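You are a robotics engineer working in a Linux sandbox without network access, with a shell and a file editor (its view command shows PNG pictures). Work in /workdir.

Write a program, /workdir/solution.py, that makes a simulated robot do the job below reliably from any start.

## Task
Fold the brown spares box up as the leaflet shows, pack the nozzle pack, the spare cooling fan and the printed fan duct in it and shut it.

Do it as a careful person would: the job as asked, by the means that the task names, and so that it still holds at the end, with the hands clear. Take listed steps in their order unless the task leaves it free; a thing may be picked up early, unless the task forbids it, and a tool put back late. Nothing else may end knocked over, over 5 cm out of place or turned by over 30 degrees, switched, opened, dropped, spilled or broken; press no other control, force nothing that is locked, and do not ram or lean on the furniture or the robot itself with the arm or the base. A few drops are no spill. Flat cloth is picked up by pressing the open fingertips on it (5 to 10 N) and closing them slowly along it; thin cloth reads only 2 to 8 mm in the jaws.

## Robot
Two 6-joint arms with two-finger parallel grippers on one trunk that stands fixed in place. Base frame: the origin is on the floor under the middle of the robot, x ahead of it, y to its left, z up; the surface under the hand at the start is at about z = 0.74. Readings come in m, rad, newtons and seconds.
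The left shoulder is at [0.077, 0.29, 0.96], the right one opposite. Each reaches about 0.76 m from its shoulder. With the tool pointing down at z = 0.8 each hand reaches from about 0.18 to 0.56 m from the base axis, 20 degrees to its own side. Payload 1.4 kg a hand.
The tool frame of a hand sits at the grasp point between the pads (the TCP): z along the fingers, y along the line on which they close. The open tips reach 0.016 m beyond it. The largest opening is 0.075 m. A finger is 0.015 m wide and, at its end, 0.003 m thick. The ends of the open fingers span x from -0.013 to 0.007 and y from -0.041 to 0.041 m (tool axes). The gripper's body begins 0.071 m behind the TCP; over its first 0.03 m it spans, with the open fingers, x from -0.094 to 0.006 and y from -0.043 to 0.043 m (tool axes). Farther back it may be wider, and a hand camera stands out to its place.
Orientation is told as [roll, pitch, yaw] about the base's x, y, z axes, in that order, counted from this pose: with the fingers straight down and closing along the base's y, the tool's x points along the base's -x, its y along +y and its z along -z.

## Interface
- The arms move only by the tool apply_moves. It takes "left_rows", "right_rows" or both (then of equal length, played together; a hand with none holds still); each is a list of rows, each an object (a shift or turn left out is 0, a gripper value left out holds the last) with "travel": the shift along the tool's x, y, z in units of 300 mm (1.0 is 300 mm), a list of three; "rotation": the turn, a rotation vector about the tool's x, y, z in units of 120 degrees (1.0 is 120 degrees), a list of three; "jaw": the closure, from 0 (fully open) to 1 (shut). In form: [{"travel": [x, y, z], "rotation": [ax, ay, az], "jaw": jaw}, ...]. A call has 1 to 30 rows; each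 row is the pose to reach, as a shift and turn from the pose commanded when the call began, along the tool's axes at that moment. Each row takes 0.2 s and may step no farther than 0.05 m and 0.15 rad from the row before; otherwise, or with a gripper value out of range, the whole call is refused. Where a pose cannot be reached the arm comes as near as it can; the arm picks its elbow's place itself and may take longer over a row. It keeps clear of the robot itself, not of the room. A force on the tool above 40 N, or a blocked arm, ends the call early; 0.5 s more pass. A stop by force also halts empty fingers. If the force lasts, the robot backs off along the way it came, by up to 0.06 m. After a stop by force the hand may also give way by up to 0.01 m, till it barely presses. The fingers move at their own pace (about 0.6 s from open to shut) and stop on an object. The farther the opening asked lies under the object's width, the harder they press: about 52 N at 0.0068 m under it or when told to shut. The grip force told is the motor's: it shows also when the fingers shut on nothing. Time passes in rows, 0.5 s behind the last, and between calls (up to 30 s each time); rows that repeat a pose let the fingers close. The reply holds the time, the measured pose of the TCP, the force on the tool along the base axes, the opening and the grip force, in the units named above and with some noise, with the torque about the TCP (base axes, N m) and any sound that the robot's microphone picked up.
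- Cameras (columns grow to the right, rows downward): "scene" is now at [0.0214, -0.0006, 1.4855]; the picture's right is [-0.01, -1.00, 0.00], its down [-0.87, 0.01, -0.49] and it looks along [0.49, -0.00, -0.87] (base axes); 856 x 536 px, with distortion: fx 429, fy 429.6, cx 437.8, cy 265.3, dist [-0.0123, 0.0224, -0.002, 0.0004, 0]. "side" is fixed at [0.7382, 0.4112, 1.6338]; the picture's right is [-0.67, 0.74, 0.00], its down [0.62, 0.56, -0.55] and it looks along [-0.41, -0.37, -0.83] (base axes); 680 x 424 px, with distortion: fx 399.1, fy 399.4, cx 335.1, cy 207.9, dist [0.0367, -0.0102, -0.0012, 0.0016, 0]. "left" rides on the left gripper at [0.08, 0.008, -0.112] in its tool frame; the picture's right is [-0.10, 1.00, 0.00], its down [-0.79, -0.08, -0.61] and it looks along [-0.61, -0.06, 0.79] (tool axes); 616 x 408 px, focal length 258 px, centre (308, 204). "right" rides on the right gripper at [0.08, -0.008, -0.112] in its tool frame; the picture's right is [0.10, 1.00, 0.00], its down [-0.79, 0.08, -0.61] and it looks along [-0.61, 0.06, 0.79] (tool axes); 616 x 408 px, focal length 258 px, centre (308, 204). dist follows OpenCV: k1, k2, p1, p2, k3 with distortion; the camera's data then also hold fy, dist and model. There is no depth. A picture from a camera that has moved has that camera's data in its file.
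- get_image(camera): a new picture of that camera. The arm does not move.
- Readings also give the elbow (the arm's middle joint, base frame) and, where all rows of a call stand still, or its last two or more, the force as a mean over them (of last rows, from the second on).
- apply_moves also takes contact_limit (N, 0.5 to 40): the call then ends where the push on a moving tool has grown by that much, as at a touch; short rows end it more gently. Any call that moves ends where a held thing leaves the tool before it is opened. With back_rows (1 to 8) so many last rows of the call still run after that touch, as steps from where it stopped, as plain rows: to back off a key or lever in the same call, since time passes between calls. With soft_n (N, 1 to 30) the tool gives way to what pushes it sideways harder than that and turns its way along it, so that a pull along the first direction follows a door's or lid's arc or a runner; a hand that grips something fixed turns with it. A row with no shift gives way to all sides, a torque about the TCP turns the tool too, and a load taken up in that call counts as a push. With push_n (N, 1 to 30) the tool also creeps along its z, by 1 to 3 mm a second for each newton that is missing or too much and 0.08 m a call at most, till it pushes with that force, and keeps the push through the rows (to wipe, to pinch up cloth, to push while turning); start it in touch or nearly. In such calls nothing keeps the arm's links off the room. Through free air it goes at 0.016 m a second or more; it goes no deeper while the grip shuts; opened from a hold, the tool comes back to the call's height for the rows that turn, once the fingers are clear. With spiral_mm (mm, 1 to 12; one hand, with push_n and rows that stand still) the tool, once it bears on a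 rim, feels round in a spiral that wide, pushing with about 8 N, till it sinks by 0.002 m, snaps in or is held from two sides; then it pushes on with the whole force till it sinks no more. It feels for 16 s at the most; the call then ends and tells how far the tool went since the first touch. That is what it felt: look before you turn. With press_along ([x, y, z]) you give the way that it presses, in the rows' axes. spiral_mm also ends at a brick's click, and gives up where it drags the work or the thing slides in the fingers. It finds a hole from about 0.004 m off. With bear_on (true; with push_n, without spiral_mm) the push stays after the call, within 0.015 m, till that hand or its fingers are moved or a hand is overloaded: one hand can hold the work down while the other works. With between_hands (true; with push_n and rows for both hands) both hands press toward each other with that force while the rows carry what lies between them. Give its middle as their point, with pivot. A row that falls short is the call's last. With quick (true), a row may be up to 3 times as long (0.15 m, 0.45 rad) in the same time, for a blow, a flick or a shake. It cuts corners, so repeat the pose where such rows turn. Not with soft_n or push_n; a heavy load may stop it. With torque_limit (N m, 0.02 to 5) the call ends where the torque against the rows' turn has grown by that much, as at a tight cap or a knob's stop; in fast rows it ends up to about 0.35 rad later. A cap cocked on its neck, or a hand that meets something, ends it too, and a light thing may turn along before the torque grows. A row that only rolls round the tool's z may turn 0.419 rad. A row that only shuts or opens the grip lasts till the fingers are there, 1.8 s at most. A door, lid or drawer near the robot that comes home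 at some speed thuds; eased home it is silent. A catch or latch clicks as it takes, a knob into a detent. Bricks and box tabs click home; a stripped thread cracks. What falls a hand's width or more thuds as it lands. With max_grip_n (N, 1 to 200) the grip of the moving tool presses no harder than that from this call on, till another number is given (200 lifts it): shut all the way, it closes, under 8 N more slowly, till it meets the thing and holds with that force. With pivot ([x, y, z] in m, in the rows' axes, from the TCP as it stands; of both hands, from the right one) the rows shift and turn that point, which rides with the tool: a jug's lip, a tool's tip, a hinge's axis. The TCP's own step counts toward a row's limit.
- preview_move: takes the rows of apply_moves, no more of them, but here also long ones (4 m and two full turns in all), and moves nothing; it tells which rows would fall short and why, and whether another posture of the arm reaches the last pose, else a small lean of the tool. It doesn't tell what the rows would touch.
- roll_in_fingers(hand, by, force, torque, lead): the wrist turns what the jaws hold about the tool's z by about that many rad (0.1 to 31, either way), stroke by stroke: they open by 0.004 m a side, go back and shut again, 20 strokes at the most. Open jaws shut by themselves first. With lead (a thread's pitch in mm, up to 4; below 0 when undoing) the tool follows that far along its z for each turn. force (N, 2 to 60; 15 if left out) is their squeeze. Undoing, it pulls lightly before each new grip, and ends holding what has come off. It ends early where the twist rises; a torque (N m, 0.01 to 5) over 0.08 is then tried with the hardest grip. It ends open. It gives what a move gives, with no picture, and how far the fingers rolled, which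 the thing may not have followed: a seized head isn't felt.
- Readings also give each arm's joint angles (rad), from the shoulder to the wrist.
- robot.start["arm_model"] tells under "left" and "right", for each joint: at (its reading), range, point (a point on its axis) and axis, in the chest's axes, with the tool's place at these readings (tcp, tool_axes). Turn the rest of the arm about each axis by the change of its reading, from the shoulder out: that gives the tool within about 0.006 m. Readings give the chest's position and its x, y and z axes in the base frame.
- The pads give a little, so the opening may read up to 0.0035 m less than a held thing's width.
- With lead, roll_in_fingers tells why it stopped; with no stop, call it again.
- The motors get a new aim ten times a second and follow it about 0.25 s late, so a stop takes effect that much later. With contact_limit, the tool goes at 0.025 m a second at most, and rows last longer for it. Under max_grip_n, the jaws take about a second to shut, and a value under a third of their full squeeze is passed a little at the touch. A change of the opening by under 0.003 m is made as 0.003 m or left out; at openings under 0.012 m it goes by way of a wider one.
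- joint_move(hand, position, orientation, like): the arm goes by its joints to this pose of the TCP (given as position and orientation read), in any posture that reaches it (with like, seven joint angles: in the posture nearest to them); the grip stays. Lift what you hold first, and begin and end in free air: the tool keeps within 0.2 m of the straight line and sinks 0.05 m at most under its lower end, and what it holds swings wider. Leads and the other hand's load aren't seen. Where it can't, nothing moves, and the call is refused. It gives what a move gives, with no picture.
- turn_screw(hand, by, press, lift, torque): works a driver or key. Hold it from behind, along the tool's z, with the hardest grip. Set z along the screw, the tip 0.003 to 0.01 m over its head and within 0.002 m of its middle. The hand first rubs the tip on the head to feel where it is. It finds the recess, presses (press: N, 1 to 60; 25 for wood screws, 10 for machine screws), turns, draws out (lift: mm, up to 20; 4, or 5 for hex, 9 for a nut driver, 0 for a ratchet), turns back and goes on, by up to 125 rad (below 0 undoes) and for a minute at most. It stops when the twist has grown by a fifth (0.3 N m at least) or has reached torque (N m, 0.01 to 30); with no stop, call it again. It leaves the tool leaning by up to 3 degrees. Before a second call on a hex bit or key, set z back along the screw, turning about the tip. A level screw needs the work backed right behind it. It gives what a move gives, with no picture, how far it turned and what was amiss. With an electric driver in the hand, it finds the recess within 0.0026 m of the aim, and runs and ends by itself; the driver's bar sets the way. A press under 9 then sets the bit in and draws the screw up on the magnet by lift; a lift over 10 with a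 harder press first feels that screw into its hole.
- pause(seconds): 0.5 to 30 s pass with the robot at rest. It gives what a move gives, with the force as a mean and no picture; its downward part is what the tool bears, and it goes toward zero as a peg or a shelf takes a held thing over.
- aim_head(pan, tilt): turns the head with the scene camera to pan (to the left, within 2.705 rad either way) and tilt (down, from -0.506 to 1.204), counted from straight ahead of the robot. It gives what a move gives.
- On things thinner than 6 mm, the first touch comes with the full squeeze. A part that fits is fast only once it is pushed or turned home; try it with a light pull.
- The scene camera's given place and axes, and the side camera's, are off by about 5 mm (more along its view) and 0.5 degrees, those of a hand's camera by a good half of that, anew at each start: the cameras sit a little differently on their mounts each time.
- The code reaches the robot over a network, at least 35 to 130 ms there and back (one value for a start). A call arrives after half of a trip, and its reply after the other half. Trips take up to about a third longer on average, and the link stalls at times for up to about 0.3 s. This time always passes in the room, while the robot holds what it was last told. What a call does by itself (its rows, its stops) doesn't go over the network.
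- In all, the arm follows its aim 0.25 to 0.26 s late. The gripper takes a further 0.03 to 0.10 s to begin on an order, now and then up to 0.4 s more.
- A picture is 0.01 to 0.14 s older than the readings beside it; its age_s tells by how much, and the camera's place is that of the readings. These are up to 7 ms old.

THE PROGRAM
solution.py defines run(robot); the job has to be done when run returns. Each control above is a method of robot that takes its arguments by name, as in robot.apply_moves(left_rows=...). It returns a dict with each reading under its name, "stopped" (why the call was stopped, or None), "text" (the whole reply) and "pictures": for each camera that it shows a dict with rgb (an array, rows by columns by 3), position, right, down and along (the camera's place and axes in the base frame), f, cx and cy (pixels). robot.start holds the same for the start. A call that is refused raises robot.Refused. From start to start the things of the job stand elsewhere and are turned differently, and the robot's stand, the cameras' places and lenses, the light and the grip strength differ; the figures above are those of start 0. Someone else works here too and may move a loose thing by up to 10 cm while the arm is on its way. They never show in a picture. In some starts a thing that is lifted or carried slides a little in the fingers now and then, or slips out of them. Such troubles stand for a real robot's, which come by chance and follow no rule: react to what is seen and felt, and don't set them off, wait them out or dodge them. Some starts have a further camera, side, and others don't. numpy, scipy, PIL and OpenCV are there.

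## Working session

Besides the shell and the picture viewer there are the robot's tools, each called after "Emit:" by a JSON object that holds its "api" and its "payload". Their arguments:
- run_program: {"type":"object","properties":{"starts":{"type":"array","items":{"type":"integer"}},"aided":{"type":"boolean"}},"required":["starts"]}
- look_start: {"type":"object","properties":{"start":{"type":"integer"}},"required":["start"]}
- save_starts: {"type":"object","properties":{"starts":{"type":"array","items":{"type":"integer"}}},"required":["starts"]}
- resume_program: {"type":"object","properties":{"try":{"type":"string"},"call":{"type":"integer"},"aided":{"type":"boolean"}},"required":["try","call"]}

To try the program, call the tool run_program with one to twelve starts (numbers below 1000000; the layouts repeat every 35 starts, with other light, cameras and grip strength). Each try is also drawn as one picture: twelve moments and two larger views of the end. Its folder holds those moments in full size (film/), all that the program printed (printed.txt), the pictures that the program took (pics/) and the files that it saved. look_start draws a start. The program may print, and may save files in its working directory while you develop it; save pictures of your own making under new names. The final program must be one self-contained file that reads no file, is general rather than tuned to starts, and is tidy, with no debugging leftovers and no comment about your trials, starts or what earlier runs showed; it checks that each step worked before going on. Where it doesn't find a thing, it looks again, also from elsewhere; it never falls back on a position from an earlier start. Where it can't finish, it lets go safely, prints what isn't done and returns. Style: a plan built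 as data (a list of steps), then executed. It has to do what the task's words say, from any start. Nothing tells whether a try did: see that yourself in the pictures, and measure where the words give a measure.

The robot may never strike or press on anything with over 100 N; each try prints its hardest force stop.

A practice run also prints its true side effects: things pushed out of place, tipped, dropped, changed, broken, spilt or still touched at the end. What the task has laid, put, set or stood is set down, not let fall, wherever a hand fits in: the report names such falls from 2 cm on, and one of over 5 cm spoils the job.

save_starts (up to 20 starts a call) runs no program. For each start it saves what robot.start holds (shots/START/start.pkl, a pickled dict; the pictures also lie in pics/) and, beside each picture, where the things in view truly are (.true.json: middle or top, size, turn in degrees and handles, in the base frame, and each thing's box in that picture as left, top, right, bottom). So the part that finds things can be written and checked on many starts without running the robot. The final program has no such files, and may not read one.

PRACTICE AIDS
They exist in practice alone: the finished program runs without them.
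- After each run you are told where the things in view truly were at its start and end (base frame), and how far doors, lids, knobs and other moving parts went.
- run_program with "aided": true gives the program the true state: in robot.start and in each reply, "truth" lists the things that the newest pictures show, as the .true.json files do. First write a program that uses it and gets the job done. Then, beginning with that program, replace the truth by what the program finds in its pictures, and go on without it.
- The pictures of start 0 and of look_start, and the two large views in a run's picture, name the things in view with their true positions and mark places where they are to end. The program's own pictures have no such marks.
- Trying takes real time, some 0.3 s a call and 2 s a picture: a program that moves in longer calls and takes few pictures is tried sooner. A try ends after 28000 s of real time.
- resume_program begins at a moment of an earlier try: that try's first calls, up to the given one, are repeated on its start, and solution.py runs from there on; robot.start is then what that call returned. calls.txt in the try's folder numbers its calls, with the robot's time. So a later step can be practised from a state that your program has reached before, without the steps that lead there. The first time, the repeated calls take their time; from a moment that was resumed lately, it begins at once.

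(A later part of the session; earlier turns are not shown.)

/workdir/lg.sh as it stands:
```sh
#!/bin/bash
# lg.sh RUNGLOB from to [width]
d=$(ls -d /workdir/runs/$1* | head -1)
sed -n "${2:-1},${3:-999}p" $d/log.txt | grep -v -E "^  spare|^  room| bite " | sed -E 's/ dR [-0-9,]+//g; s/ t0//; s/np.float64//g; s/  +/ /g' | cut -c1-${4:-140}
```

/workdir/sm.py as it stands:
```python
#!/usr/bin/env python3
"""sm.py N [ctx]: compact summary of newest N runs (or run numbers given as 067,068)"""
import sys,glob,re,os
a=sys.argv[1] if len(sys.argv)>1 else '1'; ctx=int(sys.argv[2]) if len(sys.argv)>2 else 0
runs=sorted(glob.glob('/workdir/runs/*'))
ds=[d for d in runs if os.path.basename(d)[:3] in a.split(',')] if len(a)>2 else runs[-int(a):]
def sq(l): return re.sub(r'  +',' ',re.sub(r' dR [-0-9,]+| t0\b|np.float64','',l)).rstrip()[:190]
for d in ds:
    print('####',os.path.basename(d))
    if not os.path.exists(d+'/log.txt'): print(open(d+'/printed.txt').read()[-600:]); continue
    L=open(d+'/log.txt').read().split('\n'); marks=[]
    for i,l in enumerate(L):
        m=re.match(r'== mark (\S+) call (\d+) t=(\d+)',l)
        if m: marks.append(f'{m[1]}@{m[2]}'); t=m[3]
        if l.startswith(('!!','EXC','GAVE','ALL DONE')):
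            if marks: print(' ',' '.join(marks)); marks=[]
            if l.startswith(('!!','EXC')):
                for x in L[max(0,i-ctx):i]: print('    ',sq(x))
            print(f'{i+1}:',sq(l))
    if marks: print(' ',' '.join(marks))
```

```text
truly, parts that move: brown spares box left side turns from 90 (shut) to 0 (open) degrees: -0 at the start, -0 to 146.6 on the way, 89.7 at the end; brown spares box left front ear turns from 90 (shut) to 0 (open) degrees: -0 at the start, -24.1 to 152.1 on the way, 89.6 at the end; brown spares box left back ear turns from 90 (shut) to 0 (open) degrees: 0 at the start, -24.4 to 154.9 on the way, 89.4 at the end; brown spares box front wall turns from 90 (shut) to 0 (open) degrees: -0 at the start, -0.2 to 90.7 on the way, 89.4 at the end; brown spares box wall top turns from 90 (shut) to 0 (open) degrees: -0 at the start, -0.3 to 94.1 on the way, 92.4 at the end; brown spares box inner wall turns from 90 (shut) to 0 (open) degrees: -0 at the start, -0 to 155 on the way, 86.8 at the end; brown spares box back wall turns from 90 (shut) to 0 (open) degrees: -0 at the start, -1.1 to 90.6 on the way, 87.7 at the end; brown spares box left lid wing turns from 90 (shut) to 0 (open) degrees: 0 at the start, 0 to 168.1 on the way, 99.9 at the end
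pack the cooling fan: the fingers have missed the cooling fan
pack the fan duct: stopped in row 14 (right hand): the held thing left the tool; the commanded pose is now the measured one
shut the lid: a move fell short

start 83: the program ran to its end; ended at 1489 s after 492 calls; force stops 0; side effects: none; picture: runs/092_start83/film.png
truly, at the start (base frame, m): brown spares box middle [0.393, 0.241, 0.741], turned -25.0 degrees; nozzle pack middle [0.499, -0.198, 0.758], turned 173.0 degrees; brown spares box inside top [0.393, 0.242, 0.743], turned -25.0 degrees; spare cooling fan middle [0.521, -0.029, 0.759], turned 173.0 degrees; printed fan duct middle [0.51, -0.113, 0.759], turned 173.0 degrees; brown spares box wall top middle [0.341, 0.131, 0.741], turned to -0.0 degrees (shut 90.0, open 0.0); brown spares box inner wall middle [0.33, 0.106, 0.741], turned to 0.0 degrees (shut 90.0, open 0.0); brown spares box front wall middle [0.353, 0.156, 0.741], turned to -0.0 degrees (shut 90.0, open 0.0); brown spares box left front ear middle [0.252, 0.202, 0.741], turned to -0.0 degrees (shut 90.0, open 0.0); brown spares box right front ear middle [0.453, 0.108, 0.741], turned to -0.0 degrees (shut 90.0, open 0.0); brown spares box left side middle [0.292, 0.288, 0.741], turned to -0.0 degrees (shut 90.0, open 0.0); brown spares box right side middle [0.493, 0.194, 0.741], turned to -0.0 degrees (shut 90.0, open 0.0); brown spares box back wall middle [0.432, 0.326, 0.741], turned to -0.0 degrees (shut 90.0, open 0.0); spares order board middle [0.511, -0.108, 0.744], turned 173.0 degrees; brown spares box left back ear middle [0.332, 0.372, 0.741], turned to 0.0 degrees (shut 90.0, open 0.0); brown spares box right back ear middle [0.533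, 0.278, 0.741], turned to 0.0 degrees (shut 90.0, open 0.0)
truly, at the end (base frame, m): brown spares box middle [0.399, 0.152, 0.741], turned 4.0 degrees; nozzle pack middle [0.4, 0.124, 0.752], turned -176.0 degrees; brown spares box inside top [0.399, 0.154, 0.743], turned 4.0 degrees; spare cooling fan middle [0.428, 0.188, 0.753], turned -86.0 degrees; brown spares box left back ear middle [0.336, 0.214, 0.766], turned to 89.5 degrees (shut 90.0, open 0.0); brown spares box back wall middle [0.394, 0.222, 0.766], turned to 87.7 degrees (shut 90.0, open 0.0); brown spares box right back ear middle [0.454, 0.222, 0.766], turned to 89.5 degrees (shut 90.0, open 0.0); brown spares box lid middle [0.399, 0.159, 0.787], turned to 95.0 degrees (shut 90.0, open 0.0); brown spares box left lid wing middle [0.321, 0.152, 0.769], turned to 100.4 degrees (shut 90.0, open 0.0); brown spares box left side middle [0.313, 0.146, 0.766], turned to 89.8 degrees (shut 90.0, open 0.0); brown spares box right lid wing middle [0.478, 0.163, 0.769], turned to 100.5 degrees (shut 90.0, open 0.0); brown spares box right side middle [0.486, 0.159, 0.766], turned to 89.7 degrees (shut 90.0, open 0.0)
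truly, parts that move: brown spares box wall top turns from 90 (shut) to 0 (open) degrees: -0 at the start, -0 to 93 on the way, 90.8 at the end; brown spares box inner wall turns from 90 (shut) to 0 (open) degrees: 0 at the start, 0 to 155 on the way, 88.4 at the end; brown spares box front wall turns from 90 (shut) to 0 (open) degrees: -0 at the start, -0.1 to 90.7 on the way, 89.4 at the end; brown spares box left front ear turns from 90 (shut) to 0 (open) degrees: -0 at the start, -16.6 to 154.2 on the way, 89.6 at the end; brown spares box right front ear turns from 90 (shut) to 0 (open) degrees: -0 at the start, -49.6 to 143.4 on the way, 89.6 at the end; brown spares box left side turns from 90 (shut) to 0 (open) degrees: -0 at the start, -0 to 143.7 on the way, 89.8 at the end; brown spares box right side turns from 90 (shut) to 0 (open) degrees: -0 at the start, -0 to 153.7 on the way, 89.7 at the end; brown spares box back wall turns from 90 (shut) to 0 (open) degrees: -0 at the start, -0.8 to 90.6 on the way, 87.7 at the end

start 87: the program ran to its end; ended at 329 s after 142 calls; force stops 0; side effects: none; picture: runs/092_start87/film.png
truly, at the start (base frame, m): brown spares box middle [0.494, 0.134, 0.741], turned 25.0 degrees; nozzle pack middle [0.429, -0.167, 0.758], turned 25.0 degrees; brown spares box inside top [0.494, 0.136, 0.743], turned 25.0 degrees; spare cooling fan middle [0.5, -0.321, 0.759], turned 25.0 degrees; printed fan duct middle [0.464, -0.244, 0.759], turned 25.0 degrees; brown spares box left back ear middle [0.354, 0.172, 0.741], turned to 0.0 degrees (shut 90.0, open 0.0); brown spares box left side middle [0.394, 0.087, 0.741], turned to -0.0 degrees (shut 90.0, open 0.0); brown spares box left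 front ear middle [0.434, 0.001, 0.741], turned to -0.0 degrees (shut 90.0, open 0.0); brown spares box left lid wing middle [0.325, 0.26, 0.741], turned to 0.0 degrees (shut 90.0, open 0.0); spares order board middle [0.466, -0.249, 0.744], turned 25.0 degrees; brown spares box back wall middle [0.455, 0.219, 0.741], turned to -0.0 degrees (shut 90.0, open 0.0); brown spares box lid middle [0.417, 0.299, 0.741], turned to -0.0 degrees (shut 90.0, open 0.0); brown spares box front wall middle [0.534, 0.049, 0.741], turned to -0.0 degrees (shut 90.0, open 0.0); brown spares box wall top middle [0.546, 0.024, 0.741], turned to -0.0 degrees (shut 90.0, open 0.0); brown spares box inner wall middle [0.557, -0.001, 0.741], turned to 0.0 degrees (shut 90.0, open 0.0); brown spares box lid flap middle [0.382, 0.375, 0.741], turned to 0.0 degrees (shut 90.0, open 0.0)
truly, at the end (base frame, m): brown spares box middle [0.405, 0.209, 0.742], turned 1.0 degrees; nozzle pack middle [0.429, -0.167, 0.758], turned 25.0 degrees; brown spares box inside top [0.405, 0.211, 0.743], turned 1.0 degrees; spare cooling fan middle [0.5, -0.321, 0.759], turned 25.0 degrees; printed fan duct middle [0.464, -0.244, 0.759], turned 25.0 degrees; brown spares box front wall middle [0.406, 0.115, 0.742], turned to 0.0 degrees (shut 90.0, open 0.0); brown spares box wall top middle [0.406, 0.088, 0.742], turned to -0.0 degrees (shut 90.0, open 0.0); brown spares box inner wall middle [0.406, 0.06, 0.742], turned to -0.0 degrees (shut 90.0, open 0.0); brown spares box right front ear middle [0.496, 0.115, 0.766], turned to -0.6 degrees (shut 90.0, open 0.0); brown spares box left front ear middle [0.295, 0.113, 0.742], turned to 0.0 degrees (shut 90.0, open 0.0); brown spares box right side middle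 [0.495, 0.21, 0.766], turned to 81.0 degrees (shut 90.0, open 0.0); brown spares box left side middle [0.293, 0.208, 0.742], turned to 0.0 degrees (shut 90.0, open 0.0); brown spares box back wall middle [0.404, 0.303, 0.742], turned to -0.0 degrees (shut 90.0, open 0.0); brown spares box right back ear middle [0.494, 0.303, 0.766], turned to -0.6 degrees (shut 90.0, open 0.0); brown spares box left lid wing middle [0.302, 0.393, 0.742], turned to 0.0 degrees (shut 90.0, open 0.0); brown spares box left back ear middle [0.293, 0.301, 0.742], turned to 0.4 degrees (shut 90.0, open 0.0)
truly, parts that move: brown spares box left back ear turns from 90 (shut) to 0 (open) degrees: 0 at the start, 0 to 0.4 on the way, 0.4 at the end; brown spares box left side turns from 90 (shut) to 0 (open) degrees: -0 at the start, -0 to -0 on the way, 0 at the end; brown spares box left front ear turns from 90 (shut) to 0 (open) degrees: -0 at the start, -0 to -0 on the way, 0 at the end; brown spares box left lid wing turns from 90 (shut) to 0 (open) degrees: 0 at the start, 0 to 0 on the way, 0 at the end; brown spares box back wall turns from 90 (shut) to 0 (open) degrees: -0 at the start, -0 to 0.1 on the way, -0 at the end; brown spares box lid turns from 90 (shut) to 0 (open) degrees: -0 at the start, -0 to -0 on the way, 0 at the end; brown spares box front wall turns from 90 (shut) to 0 (open) degrees: -0 at the start, -0 to -0 on the way, 0 at the end; brown spares box wall top turns from 90 (shut) to 0 (open) degrees: -0 at the start, -0 to -0 on the way, -0 at the end
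gauge the right arm: the box is not as it was thought to be
gauge the right arm: the box is not as it was thought to be
gauge the right arm: the box is not as it was thought to be
gauge the right arm: the box is not as it was thought to be
gauge the right arm: the box is not as it was thought to be
gauge the right arm: the box is not as it was thought to be

start 92: the program ran to its end; ended at 1486 s after 484 calls; force stops 0; side effects: none; picture: runs/092_start92/film.png
truly, at the start (base frame, m): brown spares box middle [0.457, 0.184, 0.741], turned 11.0 degrees; nozzle pack middle [0.7, -0.148, 0.758], turned -119.0 degrees; brown spares box inside top [0.457, 0.186, 0.743], turned 11.0 degrees; spare cooling fan middle [0.551, -0.067, 0.759], turned -119.0 degrees; printed fan duct middle [0.625, -0.108, 0.759], turned -119.0 degrees; brown spares box left side middle [0.348, 0.164, 0.741], turned to -0.0 degrees (shut 90.0, open 0.0); brown spares box left front ear middle [0.365, 0.071, 0.741], turned to -0.0 degrees (shut 90.0, open 0.0); brown spares box left back ear middle [0.331, 0.256, 0.741], turned to 0.0 degrees (shut 90.0, open 0.0); brown spares box front wall middle [0.474, 0.092, 0.741], turned to -0.0 degrees (shut 90.0, open 0.0); brown spares box wall top middle [0.479, 0.065, 0.741], turned to -0.0 degrees (shut 90.0, open 0.0); brown spares box back wall middle [0.44, 0.277, 0.741], turned to -0.0 degrees (shut 90.0, open 0.0); brown spares box inner wall middle [0.485, 0.038, 0.741], turned to 0.0 degrees (shut 90.0, open 0.0); brown spares box left lid wing middle [0.325, 0.348, 0.741], turned to 0.0 degrees (shut 90.0, open 0.0); brown spares box lid middle [0.424, 0.364, 0.741], turned to -0.0 degrees (shut 90.0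, open 0.0); brown spares box right side middle [0.566, 0.205, 0.741], turned to -0.0 degrees (shut 90.0, open 0.0); brown spares box right front ear middle [0.584, 0.111, 0.741], turned to -0.0 degrees (shut 90.0, open 0.0)
truly, at the end (base frame, m): brown spares box middle [0.398, 0.14, 0.741], turned 1.0 degrees; nozzle pack middle [0.399, 0.12, 0.752], turned -177.0 degrees; brown spares box inside top [0.398, 0.141, 0.743], turned 1.0 degrees; spare cooling fan middle [0.431, 0.161, 0.753], turned -90.0 degrees; printed fan duct middle [0.367, 0.182, 0.753], turned -89.0 degrees; brown spares box left back ear middle [0.338, 0.205, 0.766], turned to 89.4 degrees (shut 90.0, open 0.0); brown spares box back wall middle [0.397, 0.21, 0.766], turned to 87.6 degrees (shut 90.0, open 0.0); brown spares box right back ear middle [0.456, 0.206, 0.766], turned to 89.4 degrees (shut 90.0, open 0.0); brown spares box lid middle [0.398, 0.147, 0.788], turned to 94.5 degrees (shut 90.0, open 0.0); brown spares box left lid wing middle [0.319, 0.143, 0.77], turned to 98.1 degrees (shut 90.0, open 0.0); brown spares box left side middle [0.311, 0.139, 0.766], turned to 89.8 degrees (shut 90.0, open 0.0); brown spares box right lid wing middle [0.477, 0.145, 0.77], turned to 99.4 degrees (shut 90.0, open 0.0)
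truly, parts that move: brown spares box left side turns from 90 (shut) to 0 (open) degrees: -0 at the start, -0 to 146.1 on the way, 89.8 at the end; brown spares box left front ear turns from 90 (shut) to 0 (open) degrees: -0 at the start, -27.7 to 146.9 on the way, 89.6 at the end; brown spares box left back ear turns from 90 (shut) to 0 (open) degrees: 0 at the start, -27.7 to 154.7 on the way, 89.4 at the end; brown spares box front wall turns from 90 (shut) to 0 (open) degrees: -0 at the start, -3.5 to 90.7 on the way, 89.4 at the end; brown spares box wall top turns from 90 (shut) to 0 (open) degrees: -0 at the start, -0 to 93.9 on the way, 91.4 at the end; brown spares box back wall turns from 90 (shut) to 0 (open) degrees: -0 at the start, -1.3 to 90.6 on the way, 87.6 at the end; brown spares box inner wall turns from 90 (shut) to 0 (open) degrees: 0 at the start, 0 to 154.8 on the way, 87.8 at the end; brown spares box left lid wing turns from 90 (shut) to 0 (open) degrees: 0 at the start, 0 to 165 on the way, 98.1 at the end

start 94: the program ran to its end; ended at 1633 s after 525 calls; force stops 1, the hardest at 40 N; side effects: none; picture: runs/092_start94/film.png
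truly, at the start (base frame, m): brown spares box middle [0.508, 0.24, 0.741], turned -16.0 degrees; nozzle pack middle [0.499, -0.07, 0.758], turned 14.0 degrees; brown spares box inside top [0.508, 0.242, 0.743], turned -16.0 degrees; spare cooling fan middle [0.541, -0.235, 0.759], turned 14.0 degrees; printed fan duct middle [0.52, -0.152, 0.759], turned 14.0 degrees; brown spares box left front ear middle [0.375, 0.179, 0.741], turned to -0.0 degrees (shut 90.0, open 0.0); brown spares box left side middle [0.401, 0.27, 0.741], turned to -0.0 degrees (shut 90.0, open 0.0); brown spares box front wall middle [0.482, 0.15, 0.741], turned to -0.0 degrees (shut 90.0, open 0.0); brown spares box wall top middle [0.475, 0.123, 0.741], turned to -0.0 degrees (shut 90.0, open 0.0); brown spares box left back ear middle [0.426, 0.36, 0.741], turned to 0.0 degrees (shut 90.0, open 0.0); brown spares box inner wall middle [0.467, 0.097, 0.741], turned to 0.0 degrees (shut 90.0, open 0.0); brown spares box back wall middle [0.533, 0.331, 0.741], turned to -0.0 degrees (shut 90.0, open 0.0); brown spares box right front ear middle [0.589, 0.119, 0.741], turned to -0.0 degrees (shut 90.0, open 0.0); brown spares box right side middle [0.615, 0.21, 0.741], turned to -0.0 degrees (shut 90.0, open 0.0); brown spares box left lid wing middle [0.461, 0.446, 0.741], turned to 0.0 degrees (shut 90.0, open 0.0); brown spares box lid middle [0.557, 0.416, 0.741], turned to -0.0 degrees (shut 90.0, open 0.0)
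truly, at the end (base frame, m): brown spares box middle [0.457, 0.152, 0.741], turned 0.0 degrees; nozzle pack middle [0.456, 0.125, 0.752], turned 1.0 degrees; brown spares box inside top [0.457, 0.154, 0.743], turned 0.0 degrees; spare cooling fan middle [0.489, 0.187, 0.753], turned -1.0 degrees; printed fan duct middle [0.426, 0.19, 0.753], turned 92.0 degrees; brown spares box left back ear middle [0.398, 0.218, 0.766], turned to 89.4 degrees (shut 90.0, open 0.0); brown spares box back wall middle [0.457, 0.223, 0.766], turned to 87.9 degrees (shut 90.0, open 0.0); brown spares box left lid wing middle [0.378, 0.157, 0.769], turned to 98.8 degrees (shut 90.0, open 0.0); brown spares box left side middle [0.37, 0.152, 0.766], turned to 89.7 degrees (shut 90.0, open 0.0); brown spares box right back ear middle [0.516, 0.218, 0.766], turned to 89.4 degrees (shut 90.0, open 0.0); brown spares box lid middle [0.457, 0.159, 0.787], turned to 95.1 degrees (shut 90.0, open 0.0)
truly, parts that move: brown spares box left front ear turns from 90 (shut) to 0 (open) degrees: -0 at the start, -18.4 to 154.6 on the way, 89.6 at the end; brown spares box left side turns from 90 (shut) to 0 (open) degrees: -0 at the start, -0 to 144.6 on the way, 89.7 at the end; brown spares box front wall turns from 90 (shut) to 0 (open) degrees: -0 at the start, -0.3 to 90.6 on the way, 89.4 at the end; brown spares box wall top turns from 90 (shut) to 0 (open) degrees: -0 at the start, -0.1 to 93.1 on the way, 90.4 at the end; brown spares box left back ear turns from 90 (shut) to 0 (open) degrees: 0 at the start, -18.7 to 153.8 on the way, 89.4 at the end; brown spares box inner wall turns from 90 (shut) to 0 (open) degrees: 0 at the start, 0 to 154.8 on the way, 88.8 at the end; brown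 spares box back wall turns from 90 (shut) to 0 (open) degrees: -0 at the start, -0.7 to 90.6 on the way, 87.9 at the end; brown spares box right front ear turns from 90 (shut) to 0 (open) degrees: -0 at the start, -20.3 to 153.3 on the way, 89.6 at the end
raise the far side: the box is not as it was thought to be

start 96: the program ran to its end; ended at 1402 s after 451 calls; force stops 1, the hardest at 57 N; side effects: none; picture: runs/092_start96/film.png
truly, at the start (base frame, m): brown spares box middle [0.466, 0.157, 0.741], turned 19.0 degrees; nozzle pack middle [0.549, -0.159, 0.758], turned -63.0 degrees; brown spares box inside top [0.465, 0.159, 0.743], turned 19.0 degrees; spare cooling fan middle [0.398, -0.236, 0.759], turned -63.0 degrees; printed fan duct middle [0.474, -0.198, 0.759], turned -63.0 degrees; brown spares box left side middle [0.36, 0.122, 0.741], turned to -0.0 degrees (shut 90.0, open 0.0); brown spares box left back ear middle [0.331, 0.21, 0.741], turned to 0.0 degrees (shut 90.0, open 0.0); brown spares box back wall middle [0.436, 0.246, 0.741], turned to -0.0 degrees (shut 90.0, open 0.0); brown spares box left front ear middle [0.391, 0.032, 0.741], turned to -0.0 degrees (shut 90.0, open 0.0); brown spares box left lid wing middle [0.311, 0.301, 0.741], turned to 0.0 degrees (shut 90.0, open 0.0); brown spares box front wall middle [0.496, 0.068, 0.741], turned to -0.0 degrees (shut 90.0, open 0.0); brown spares box lid middle [0.407, 0.33, 0.741], turned to 0.0 degrees (shut 90.0, open 0.0); brown spares box wall top middle [0.505, 0.042, 0.741], turned to -0.0 degrees (shut 90.0, open 0.0); brown spares box inner wall middle [0.513, 0.016, 0.741], turned to 0.0 degrees (shut 90.0, open 0.0); brown spares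 box right side middle [0.571, 0.193, 0.741], turned to -0.0 degrees (shut 90.0, open 0.0); brown spares box right back ear middle [0.541, 0.281, 0.741], turned to 0.0 degrees (shut 90.0, open 0.0)
truly, at the end (base frame, m): brown spares box middle [0.4, 0.143, 0.741], turned 1.0 degrees; nozzle pack middle [0.399, 0.113, 0.752], turned 2.0 degrees; brown spares box inside top [0.4, 0.145, 0.743], turned 1.0 degrees; spare cooling fan middle [0.432, 0.174, 0.753], turned 0.0 degrees; printed fan duct middle [0.366, 0.181, 0.753], turned 88.0 degrees; brown spares box left back ear middle [0.34, 0.208, 0.766], turned to 89.4 degrees (shut 90.0, open 0.0); brown spares box back wall middle [0.399, 0.213, 0.766], turned to 87.6 degrees (shut 90.0, open 0.0); brown spares box right back ear middle [0.458, 0.209, 0.766], turned to 89.4 degrees (shut 90.0, open 0.0); brown spares box lid middle [0.4, 0.15, 0.787], turned to 95.3 degrees (shut 90.0, open 0.0); brown spares box left lid wing middle [0.32, 0.147, 0.769], turned to 98.4 degrees (shut 90.0, open 0.0); brown spares box left side middle [0.313, 0.142, 0.766], turned to 89.8 degrees (shut 90.0, open 0.0); spares order board middle [0.472, -0.199, 0.744], turned -63.0 degrees; brown spares box right lid wing middle [0.479, 0.149, 0.769], turned to 98.3 degrees (shut 90.0, open 0.0); brown spares box right side middle [0.486, 0.144, 0.766], turned to 89.8 degrees (shut 90.0, open 0.0)
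truly, parts that move: brown spares box left side turns from 90 (shut) to 0 (open) degrees: -0 at the start, -0 to 142.5 on the way, 89.8 at the end; brown spares box left back ear turns from 90 (shut) to 0 (open) degrees: 0 at the start, -17.9 to 154.1 on the way, 89.4 at the end; brown spares box back wall turns from 90 (shut) to 0 (open) degrees: -0 at the start, -1.6 to 90.6 on the way, 87.6 at the end; brown spares box left front ear turns from 90 (shut) to 0 (open) degrees: -0 at the start, -17.9 to 154.2 on the way, 89.6 at the end; brown spares box left lid wing turns from 90 (shut) to 0 (open) degrees: 0 at the start, 0 to 166 on the way, 98.4 at the end; brown spares box front wall turns from 90 (shut) to 0 (open) degrees: -0 at the start, -0.1 to 90.6 on the way, 89.4 at the end; brown spares box lid turns from 90 (shut) to 0 (open) degrees: 0 at the start, -0.1 to 95.3 on the way, 95.3 at the end; brown spares box wall top turns from 90 (shut) to 0 (open) degrees: -0 at the start, -0 to 92.6 on the way, 90.6 at the end

start 97: the program ran to its end; ended at 1565 s after 516 calls; force stops 0; side effects: none; picture: runs/092_start97/film.png
truly, at the start (base frame, m): brown spares box middle [0.46, 0.197, 0.741], turned 7.0 degrees; nozzle pack middle [0.676, -0.128, 0.758], turned -105.0 degrees; brown spares box inside top [0.46, 0.199, 0.743], turned 7.0 degrees; spare cooling fan middle [0.511, -0.086, 0.759], turned -105.0 degrees; printed fan duct middle [0.593, -0.107, 0.759], turned -105.0 degrees; brown spares box left side middle [0.35, 0.184, 0.741], turned to -0.0 degrees (shut 90.0, open 0.0); brown spares box left back ear middle [0.339, 0.277, 0.741], turned to 0.0 degrees (shut 90.0, open 0.0); brown spares box left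 front ear middle [0.361, 0.09, 0.741], turned to -0.0 degrees (shut 90.0, open 0.0); brown spares box inner wall middle [0.478, 0.049, 0.741], turned to 0.0 degrees (shut 90.0, open 0.0); brown spares box left lid wing middle [0.339, 0.369, 0.741], turned to 0.0 degrees (shut 90.0, open 0.0); brown spares box back wall middle [0.449, 0.29, 0.741], turned to -0.0 degrees (shut 90.0, open 0.0); brown spares box front wall middle [0.471, 0.104, 0.741], turned to -0.0 degrees (shut 90.0, open 0.0); brown spares box wall top middle [0.475, 0.076, 0.741], turned to -0.0 degrees (shut 90.0, open 0.0); spares order board middle [0.589, -0.106, 0.744], turned -105.0 degrees; brown spares box lid middle [0.439, 0.378, 0.741], turned to -0.0 degrees (shut 90.0, open 0.0); brown spares box right side middle [0.571, 0.21, 0.741], turned to -0.0 degrees (shut 90.0, open 0.0)
truly, at the end (base frame, m): brown spares box middle [0.408, 0.145, 0.741], turned 1.0 degrees; nozzle pack middle [0.409, 0.111, 0.752], turned 2.0 degrees; brown spares box inside top [0.408, 0.147, 0.743], turned 1.0 degrees; spare cooling fan middle [0.439, 0.18, 0.753], turned 1.0 degrees; printed fan duct middle [0.378, 0.184, 0.753], turned -89.0 degrees; brown spares box left back ear middle [0.347, 0.209, 0.766], turned to 89.8 degrees (shut 90.0, open 0.0); brown spares box back wall middle [0.406, 0.215, 0.766], turned to 87.7 degrees (shut 90.0, open 0.0); brown spares box right back ear middle [0.465, 0.212, 0.766], turned to 89.6 degrees (shut 90.0, open 0.0); brown spares box lid middle [0.408, 0.152, 0.787], turned to 95.3 degrees (shut 90.0, open 0.0); brown spares box left lid wing middle [0.329, 0.148, 0.769], turned to 99.7 degrees (shut 90.0, open 0.0); brown spares box left side middle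 [0.321, 0.143, 0.766], turned to 89.8 degrees (shut 90.0, open 0.0); brown spares box right lid wing middle [0.487, 0.152, 0.769], turned to 99.5 degrees (shut 90.0, open 0.0)
truly, parts that move: brown spares box left side turns from 90 (shut) to 0 (open) degrees: -0 at the start, -0 to 142.3 on the way, 89.8 at the end; brown spares box left back ear turns from 90 (shut) to 0 (open) degrees: 0 at the start, -14.5 to 154.4 on the way, 89.8 at the end; brown spares box left front ear turns from 90 (shut) to 0 (open) degrees: -0 at the start, -14.5 to 154.3 on the way, 89.6 at the end; brown spares box inner wall turns from 90 (shut) to 0 (open) degrees: 0 at the start, 0 to 154.9 on the way, 89.7 at the end; brown spares box left lid wing turns from 90 (shut) to 0 (open) degrees: 0 at the start, 0 to 168.2 on the way, 99.7 at the end; brown spares box back wall turns from 90 (shut) to 0 (open) degrees: -0 at the start, -0.7 to 90.6 on the way, 87.7 at the end; brown spares box front wall turns from 90 (shut) to 0 (open) degrees: -0 at the start, -0.1 to 90.7 on the way, 89.4 at the end; brown spares box wall top turns from 90 (shut) to 0 (open) degrees: -0 at the start, -0 to 91.6 on the way, 89.5 at the end
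```

```bash
cd /workdir; ./sm.py 092 | grep -v "^  0@" | cut -c1-170; ./lg.sh 092_start87 52 85 130
```

```text
#### 092_start75
180: !! SETBACK stopped in row 4 (left hand): the held thing left the tool; the commanded pose is now the play < follow < pinch < raise_front_wall
  16@258 17@265 18@329 19@345 20@378 21@410 22@426 23@447 24@448 25@460 26@472 27@484 28@529
398: ALL DONE
#### 092_start77
367: ALL DONE
#### 092_start78
292: !! SETBACK the fingers have missed the cooling fan take_spare < carry < pack
  25@403 26@416 27@439 28@487
375: ALL DONE
#### 092_start80
306: !! SETBACK the fingers have missed the cooling fan take_spare < carry < pack
  25@426 26@438 27@450 28@499
377: ALL DONE
#### 092_start81
363: ALL DONE
#### 092_start82
327: !! SETBACK the fingers have missed the cooling fan take_spare < carry < pack
  25@452
360: !! SETBACK stopped in row 14 (right hand): the held thing left the tool; the commanded pose is now th play < follow < set_spare_down < carry < pack
  26@523 27@536
436: !! SETBACK a move fell short play < follow < feed < <genexpr> < tuck_flap < shut_lid
  28@590
445: ALL DONE
#### 092_start83
373: ALL DONE
#### 092_start87
63: !! SETBACK the box is not as it was thought to be look < calibrate
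74: !! SETBACK the box is not as it was thought to be look < calibrate
85: !! SETBACK the box is not as it was thought to be look < calibrate
96: !! SETBACK the box is not as it was thought to be look < calibrate
107: !! SETBACK the box is not as it was thought to be look < calibrate
118: !! SETBACK the box is not as it was thought to be look < calibrate
120: EXC RuntimeError('too many setbacks') setback_log:2536 < carry_out:2420 < steps:2541 < <lambda>:2544
#### 092_start92
376: ALL DONE
#### 092_start94
91: !! SETBACK the box is not as it was thought to be look < pinch < raise_panel < raise_side
  8@151 9@167 10@174 11@189 12@206 13@222 14@239 15@247 16@271 17@278 18@329 19@345 20@377 21@402 22@417 23@438 24@439 25@451 26@463 27@477 28@525
403: ALL DONE
#### 092_start96
351: ALL DONE
#### 092_start97
395: ALL DONE
 slide ('sideR', 0, 35, -1) 4 3 411,210,741
 look 58 l 188/219 1,2,-0 [70/76] 
 60 grip 2.1 l:91,5,29 e 0,-0,-0 F 3,-1,1 g2/52 | box -8,2,-0 y0 
 61 slid l:41,72,28 e 4,2,-1 F 6,-1,-0 g2/52 | box -53,107,1 y-25 
 look 63 l 175/216 -3,-2,0 [64/76] 
 63 off l:94,26,61 e 1,-0,0 F -2,-1,-1 g30/0 | box -9,-2,1 y0 
== mark 4 call 63 t=174
-- 5 clear the way @63
== mark 5 call 64 t=181
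-- 6 gauge the right arm @64
 look 66 r 42/174 38,-13,-3 [7/34] 
!! SETBACK the box is not as it was thought to be look < calibrate
 66 at l:-110,271,239 e 1,0,0 F 2,0,0 g75/0 | r:-33,-115,151 e 0,3,1 F -6,-10,-3 g75/0 | box -9,-2,1 y0 
 box 0.91 414,211,740 1
 look 73 l 309/326 -1,-2,-1 [27/27] 
 look 74 l 309/327 0,-0,-0 [27/27] 
 reseat 45 75 2,-6,0
 look 81 r 75/181 43,-6,1 [32/34] 
!! SETBACK the box is not as it was thought to be look < calibrate
 81 at l:-113,269,239 e -2,0,0 F -1,-1,-2 g75/0 | r:-34,-117,150 e -0,1,-0 F -6,-9,-2 g75/0 | box -9,-3,1 y0 
 box 0.91 414,212,740 1
 look 88 l 310/326 -1,0,-1 [27/27] 
 look 89 l 307/326 0,-0,-0 [27/27] 
 reseat 44 78 2,-7,0
 look 96 r 78/180 44,-5,2 [31/34] 
!! SETBACK the box is not as it was thought to be look < calibrate
```

```bash
cd /workdir && python3 - <<'E'
import cv2,numpy as np
ims=[cv2.imread(f) for f in ['runs/092_start87/ov/066_right.png','runs/092_start87/ov/081_right.png']]
cv2.imwrite('tmp/a.png',np.hstack(ims))
E
cat src/40_belief.py
```

```text
# ---------------------------------------------------------------- what is known of box, arms and cameras

def layout():
    sizes = [("box", 6), ("creases", len(NAMES)), ("scene", 6)]
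    sizes += [((hand, name), 6) for hand in HANDS for name in ERRORS]
    ends = np.cumsum([size for _, size in sizes])
    return {key: slice(end - size, end) for (key, size), end in zip(sizes, ends)}, ends[-1]


SLOT, STATES = layout()


class Belief:
    """A Kalman filter over the box's pose and creases and the errors of arms and cameras."""

    def __init__(self, arms):
        self.arms = arms
        self.box = Box([0.4, 0, TABLE + CARD / 2], np.eye(3), np.zeros(len(NAMES)))
        self.P = np.eye(STATES) * 1e-12
        self.locked = []      # creases that can no longer move
        self.forget_scene()
        for hand in HANDS:
            for name, spread in ERRORS.items():
                self.doubt(SLOT[hand, name], spread)
        self.seen_at = {hand: arms[hand].q.copy() for hand in HANDS}

    def doubt(self, slot, spread):
        """Forget these states but for the given spread."""
        self.P[slot, :] = self.P[:, slot] = 0
        self.P[slot, slot] = np.diag(np.square(spread) + 1e-12)

    def forget_scene(self):
        self.scene = np.zeros(6)
        self.doubt(SLOT["scene"], [0.005, 0.005, 0.007, 0.009, 0.009, 0.009])

    def place(self, x, y, yaw, shift=0.008, twist=2.0):
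        """The box lies on the table about here."""
        self.box = Box([x, y, TABLE + CARD / 2], about(Z, yaw), self.box.angles)
        self.doubt(SLOT["box"], [shift, shift, 0.0003, 0.002, 0.002, np.radians(twist)])

    def loosen(self, shift, twist, bend=2):
        """The box may have slid (m, degrees), and its raised panels may have been nudged (degrees)."""
        self.P[SLOT["box"], SLOT["box"]] += np.diag([shift, shift, 0, 0, 0, np.radians(twist)]) ** 2
        raised = [abs(self.box[name]) > 6 and name not in self.locked for name in NAMES]
        self.P[SLOT["creases"], SLOT["creases"]] += np.diag(np.radians(bend) * np.array(raised)) ** 2

    def distrust_arms(self):
        """What was learnt of the arms' errors may be partly wrong."""
        for hand, (name, spread) in product(HANDS, ERRORS.items()):
            self.P[SLOT[hand, name], SLOT[hand, name]] += np.diag(np.square(0.1 * spread))

    def expect(self, spread, **degrees):
        self.box = self.box.folded(**degrees)
        for name in degrees:
            i = SLOT["creases"].start + INDEX[name]
            self.doubt(slice(i, i + 1), [np.radians(spread)])

    def lock(self, *names):
        """These creases are held square from now on."""
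        self.expect(0.3, **dict.fromkeys(names, 89.7))
        self.locked += names

    def unsettle(self, *names):
        """These creases are about to be bent, and may end at any angle."""
        self.expect(30, **{name: self.box[name] for name in names})

    def spread(self, name):
        i = SLOT["creases"].start + INDEX[name]
        return np.degrees(np.sqrt(self.P[i, i]))

    def snapshot(self):
        return self.box, self.scene, {hand: dict(arm.errors) for hand, arm in self.arms.items()}, self.P.copy()

    def go_back(self, snapshot):
        self.shift_from(snapshot, np.zeros(STATES))
        self.P = snapshot[3].copy()

    def shift_from(self, snapshot, dx):
        box, scene, errors, _ = snapshot
        move = dx[SLOT["box"]]
        self.box = Box(box.p + move[:3], turn(move[3:]) @ box.R, box.angles + dx[SLOT["creases"]])
        self.scene = scene + dx[SLOT["scene"]]
        for hand, arm in self.arms.items():
            arm.errors = {name: errors[hand][name] + dx[SLOT[hand, name]] for name in ERRORS}

    def fade_play(self, hand):
        """What a picture told of an arm's play holds only near that posture."""
        arm, slot = self.arms[hand], SLOT[hand, "play"]
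        kept = 0.9 * np.exp(-norm(arm.q - self.seen_at[hand]) / 0.3)
        self.P[slot, :] *= kept
        self.P[:, slot] *= kept
        self.P[slot, slot] += np.diag(ERRORS["play"] ** 2) * (1 - kept ** 2)
        arm.errors["play"] = arm.errors["play"] * kept
        self.seen_at[hand] = arm.q.copy()

    def set_camera(self, camera, name):
        """Put the camera where it truly is; return how it moves with each state."""
        J = np.zeros((6, STATES))
        if name not in HANDS:
            camera.p, camera.R = camera.told[0] + self.scene[:3], turn(self.scene[3:]) @ camera.told[1]
            J[:, SLOT["scene"]] = np.eye(6)
            return J
        arm = self.arms[name]
        p, R, points, axes = arm.true_chain(arm.q, arm.aim)
        mount = arm.errors["mount"]
        camera.p, camera.R = p + R @ (arm.eye + mount[:3]), R @ turn(mount[3:]) @ arm.eye_axes
        joints = arm.jacobian(camera.p, points, axes)
        J[:, SLOT[name, "zero"]] = J[:, SLOT[name, "play"]] = joints
        J[:, SLOT[name, "flex"]] = joints * arm.load(arm.q, arm.aim)
        J[:, SLOT[name, "mount"]] = np.kron(np.eye(2), R)
        J[:, SLOT[name, "foot"]] = np.block([[np.eye(3), -skew(camera.p - points[0])], [np.zeros((3, 3)), np.eye(3)]])
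        return J

    def box_rows(self, edges, camera_moves):
        """Pixels that each edge point moves outward per unit of each state."""
        box, pull, points = self.box, edges.pull, edges.points
        H = -np.c_[pull, np.cross(points - edges.camera.p, pull)] @ camera_moves
        H[:, SLOT["box"]] += np.c_[pull, np.cross(points - box.p, pull)]
        for i in range(1, len(NAMES)):
            pivot, axis = box.turns[i] @ PIVOT[i] + box.shifts[i], box.turns[i] @ AXIS[i]
            H[:, SLOT["creases"].start + i] = np.cross(points - pivot, pull) @ axis * CARRIES[i, edges.panel]
        return H

    def refine(self, measure, radii):
        """Fit the states to what measure(radius, P) finds, searching ever more narrowly."""
        start, dx, P = self.snapshot(), np.zeros(STATES), self.P
        prior = np.linalg.inv(self.P)
        for radius in radii:
            H, offsets, noise, searched = measure(radius, self.P)
            found = np.isfinite(offsets)
            H, offsets, noise, step = H[found], offsets[found], noise[found], np.zeros(STATES)
            for _ in range(5):
                weight = 1 / (1 + ((offsets - H @ step) / np.maximum(0.7, searched[found] / 4)) ** 2) / noise ** 2
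                P = np.linalg.inv(H.T * weight @ H + prior)
                step = P @ (H.T * weight @ offsets - prior @ dx)
            dx = dx + step
            self.shift_from(start, dx)
        self.P = (P + P.T) / 2

    def see_box(self, camera, name, hidden=None):
        """Take in a picture; return the box's edges in it."""
        def measure(radius, P):
            camera_moves = self.set_camera(camera, name)
            edges = Edges(camera, self.box, hidden)
            if len(edges.uv) == 0:
                return np.zeros((0, STATES)), np.zeros(0), np.zeros(0), np.zeros(0)
            H = self.box_rows(edges, camera_moves)
            searched = np.clip(2.5 * np.sqrt((H @ P * H).sum(1)), 3, radius)
            return H, edges.offsets(searched), np.where(edges.on_card, 2.0, 1.0), searched

        self.refine(measure, (40, 28, 20, 14, 9, 6, 4, 3, 3) if name in HANDS else (12, 9, 6, 4, 3, 3))
        self.set_camera(camera, name)
        return Edges(camera, self.box, hidden)

    def see_best(self, camera, name, guesses, hidden):
        """Take in a picture under that one of several guesses which it bears out best."""
        start, results = self.snapshot(), []
        for guess in guesses:
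            self.go_back(start)
            guess()
            edges = self.see_box(camera, name, hidden)
            results.append((merit(edges.fits()), self.snapshot(), edges))
        _, best, edges = max(results, key=itemgetter(0))
        self.go_back(best)
        return edges

    def reseat(self, edges, name, hidden):
        """Where a picture fits poorly, try whether the box has been shifted."""
        def shifted(x, y):
            self.loosen(0.006, 3)
            self.box = Box(self.box.p + (x, y, 0), self.box.R, self.box.angles)

        fits, start = edges.fits(), self.snapshot()
        if fits.sum() < 0.62 * len(fits):
            shifts = [partial(shifted, *shift) for shift in ((0, 0), (0.01, 0), (-0.01, 0), (0, 0.01), (0, -0.01))]
            moved = self.see_best(edges.camera, name, shifts, hidden)
            if merit(moved.fits()) > merit(fits) + 0.15 * len(fits):
                log('    reseat',fits.sum(),moved.fits().sum(),fm(self.box.p-start[0].p,1e3))
                return moved
            self.go_back(start)
            self.set_camera(edges.camera, name)
        return edges

    def mend(self, edges, name, hidden, suspects):
        """Try the suspect panel, or those of several that the picture does not bear out, at all other angles."""
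        def own(edges):
            return edges.fits()[edges.panel == INDEX[crease]]

        def share(edges):
            return (own(edges).sum() + 2) / (len(own(edges)) + 4)

        for crease in suspects:
            if crease in self.locked or len(suspects) > 1 and share(edges) > 0.3:
                continue
            start = self.snapshot()
            self.set_camera(edges.camera, name)
            boxes = [self.box.folded(**{crease: angle}) for angle in range(-50, 121, 5)]
            boxes = [box for box in boxes if box.corners(crease)[:, 2].min() > TABLE - 0.002]
            angle = max(boxes or [self.box], key=lambda box: merit(Edges(edges.camera, box, hidden).fits(4.5)))[crease]
            if abs(angle - self.box[crease]) > 7:
                self.loosen(0.001, 0.5, 3)
                self.expect(4, **{crease: angle})
                mended = self.see_box(edges.camera, name, hidden)
                gain = merit(mended.fits()) - merit(edges.fits())
                own_gain = merit(own(mended)) - merit(own(edges))
                more = mended.fits().sum() - edges.fits().sum()
                if share(mended) > 0.55 and more > 6 and gain > max(0, 24 - own_gain):
                    log('    mend',crease,f'{start[0][crease]:.0f}>{self.box[crease]:.0f} share {share(mended):.2f} gain',gain)
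                    edges = mended
                else:
                    self.go_back(start)
                    self.set_camera(edges.camera, name)
        return edges

    def see_fingers(self, pictures, hand):
        """The open fingertips show how the hand's camera sits on its mount; they stand out in the pictures' mean."""
        arm, camera = self.arms[hand], pictures[-1]
        camera.image = np.mean([picture.image for picture in pictures], 0)
        tips, along = finger_edges(arm.gap)

        def measure(radius, _):
            self.set_camera(camera, hand)
            p, R = arm.pose()
            points = tips @ R.T + p
            uv, normal, pull = camera.across(points, along @ R.T, unit(np.cross(points - camera.p, along @ R.T)))
            steps, rgb = camera.profiles(uv, normal, radius + 2)
            light, searched = rgb.sum(-1), np.full(len(uv), radius)
            slope = light[:, 2:] - light[:, :-2]
            H = np.zeros((len(uv), STATES))
            H[:, SLOT[hand, "mount"]] = -np.c_[pull @ R, np.cross(points - camera.p, pull) @ R]
            offsets = best_peaks(steps[1:-1], slope, slope / (light[:, :-2] + 60), searched, 0.2)
            return H, offsets, np.full(len(uv), 0.8), searched

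        self.refine(measure, (20, 14, 9, 5, 3, 3))
```

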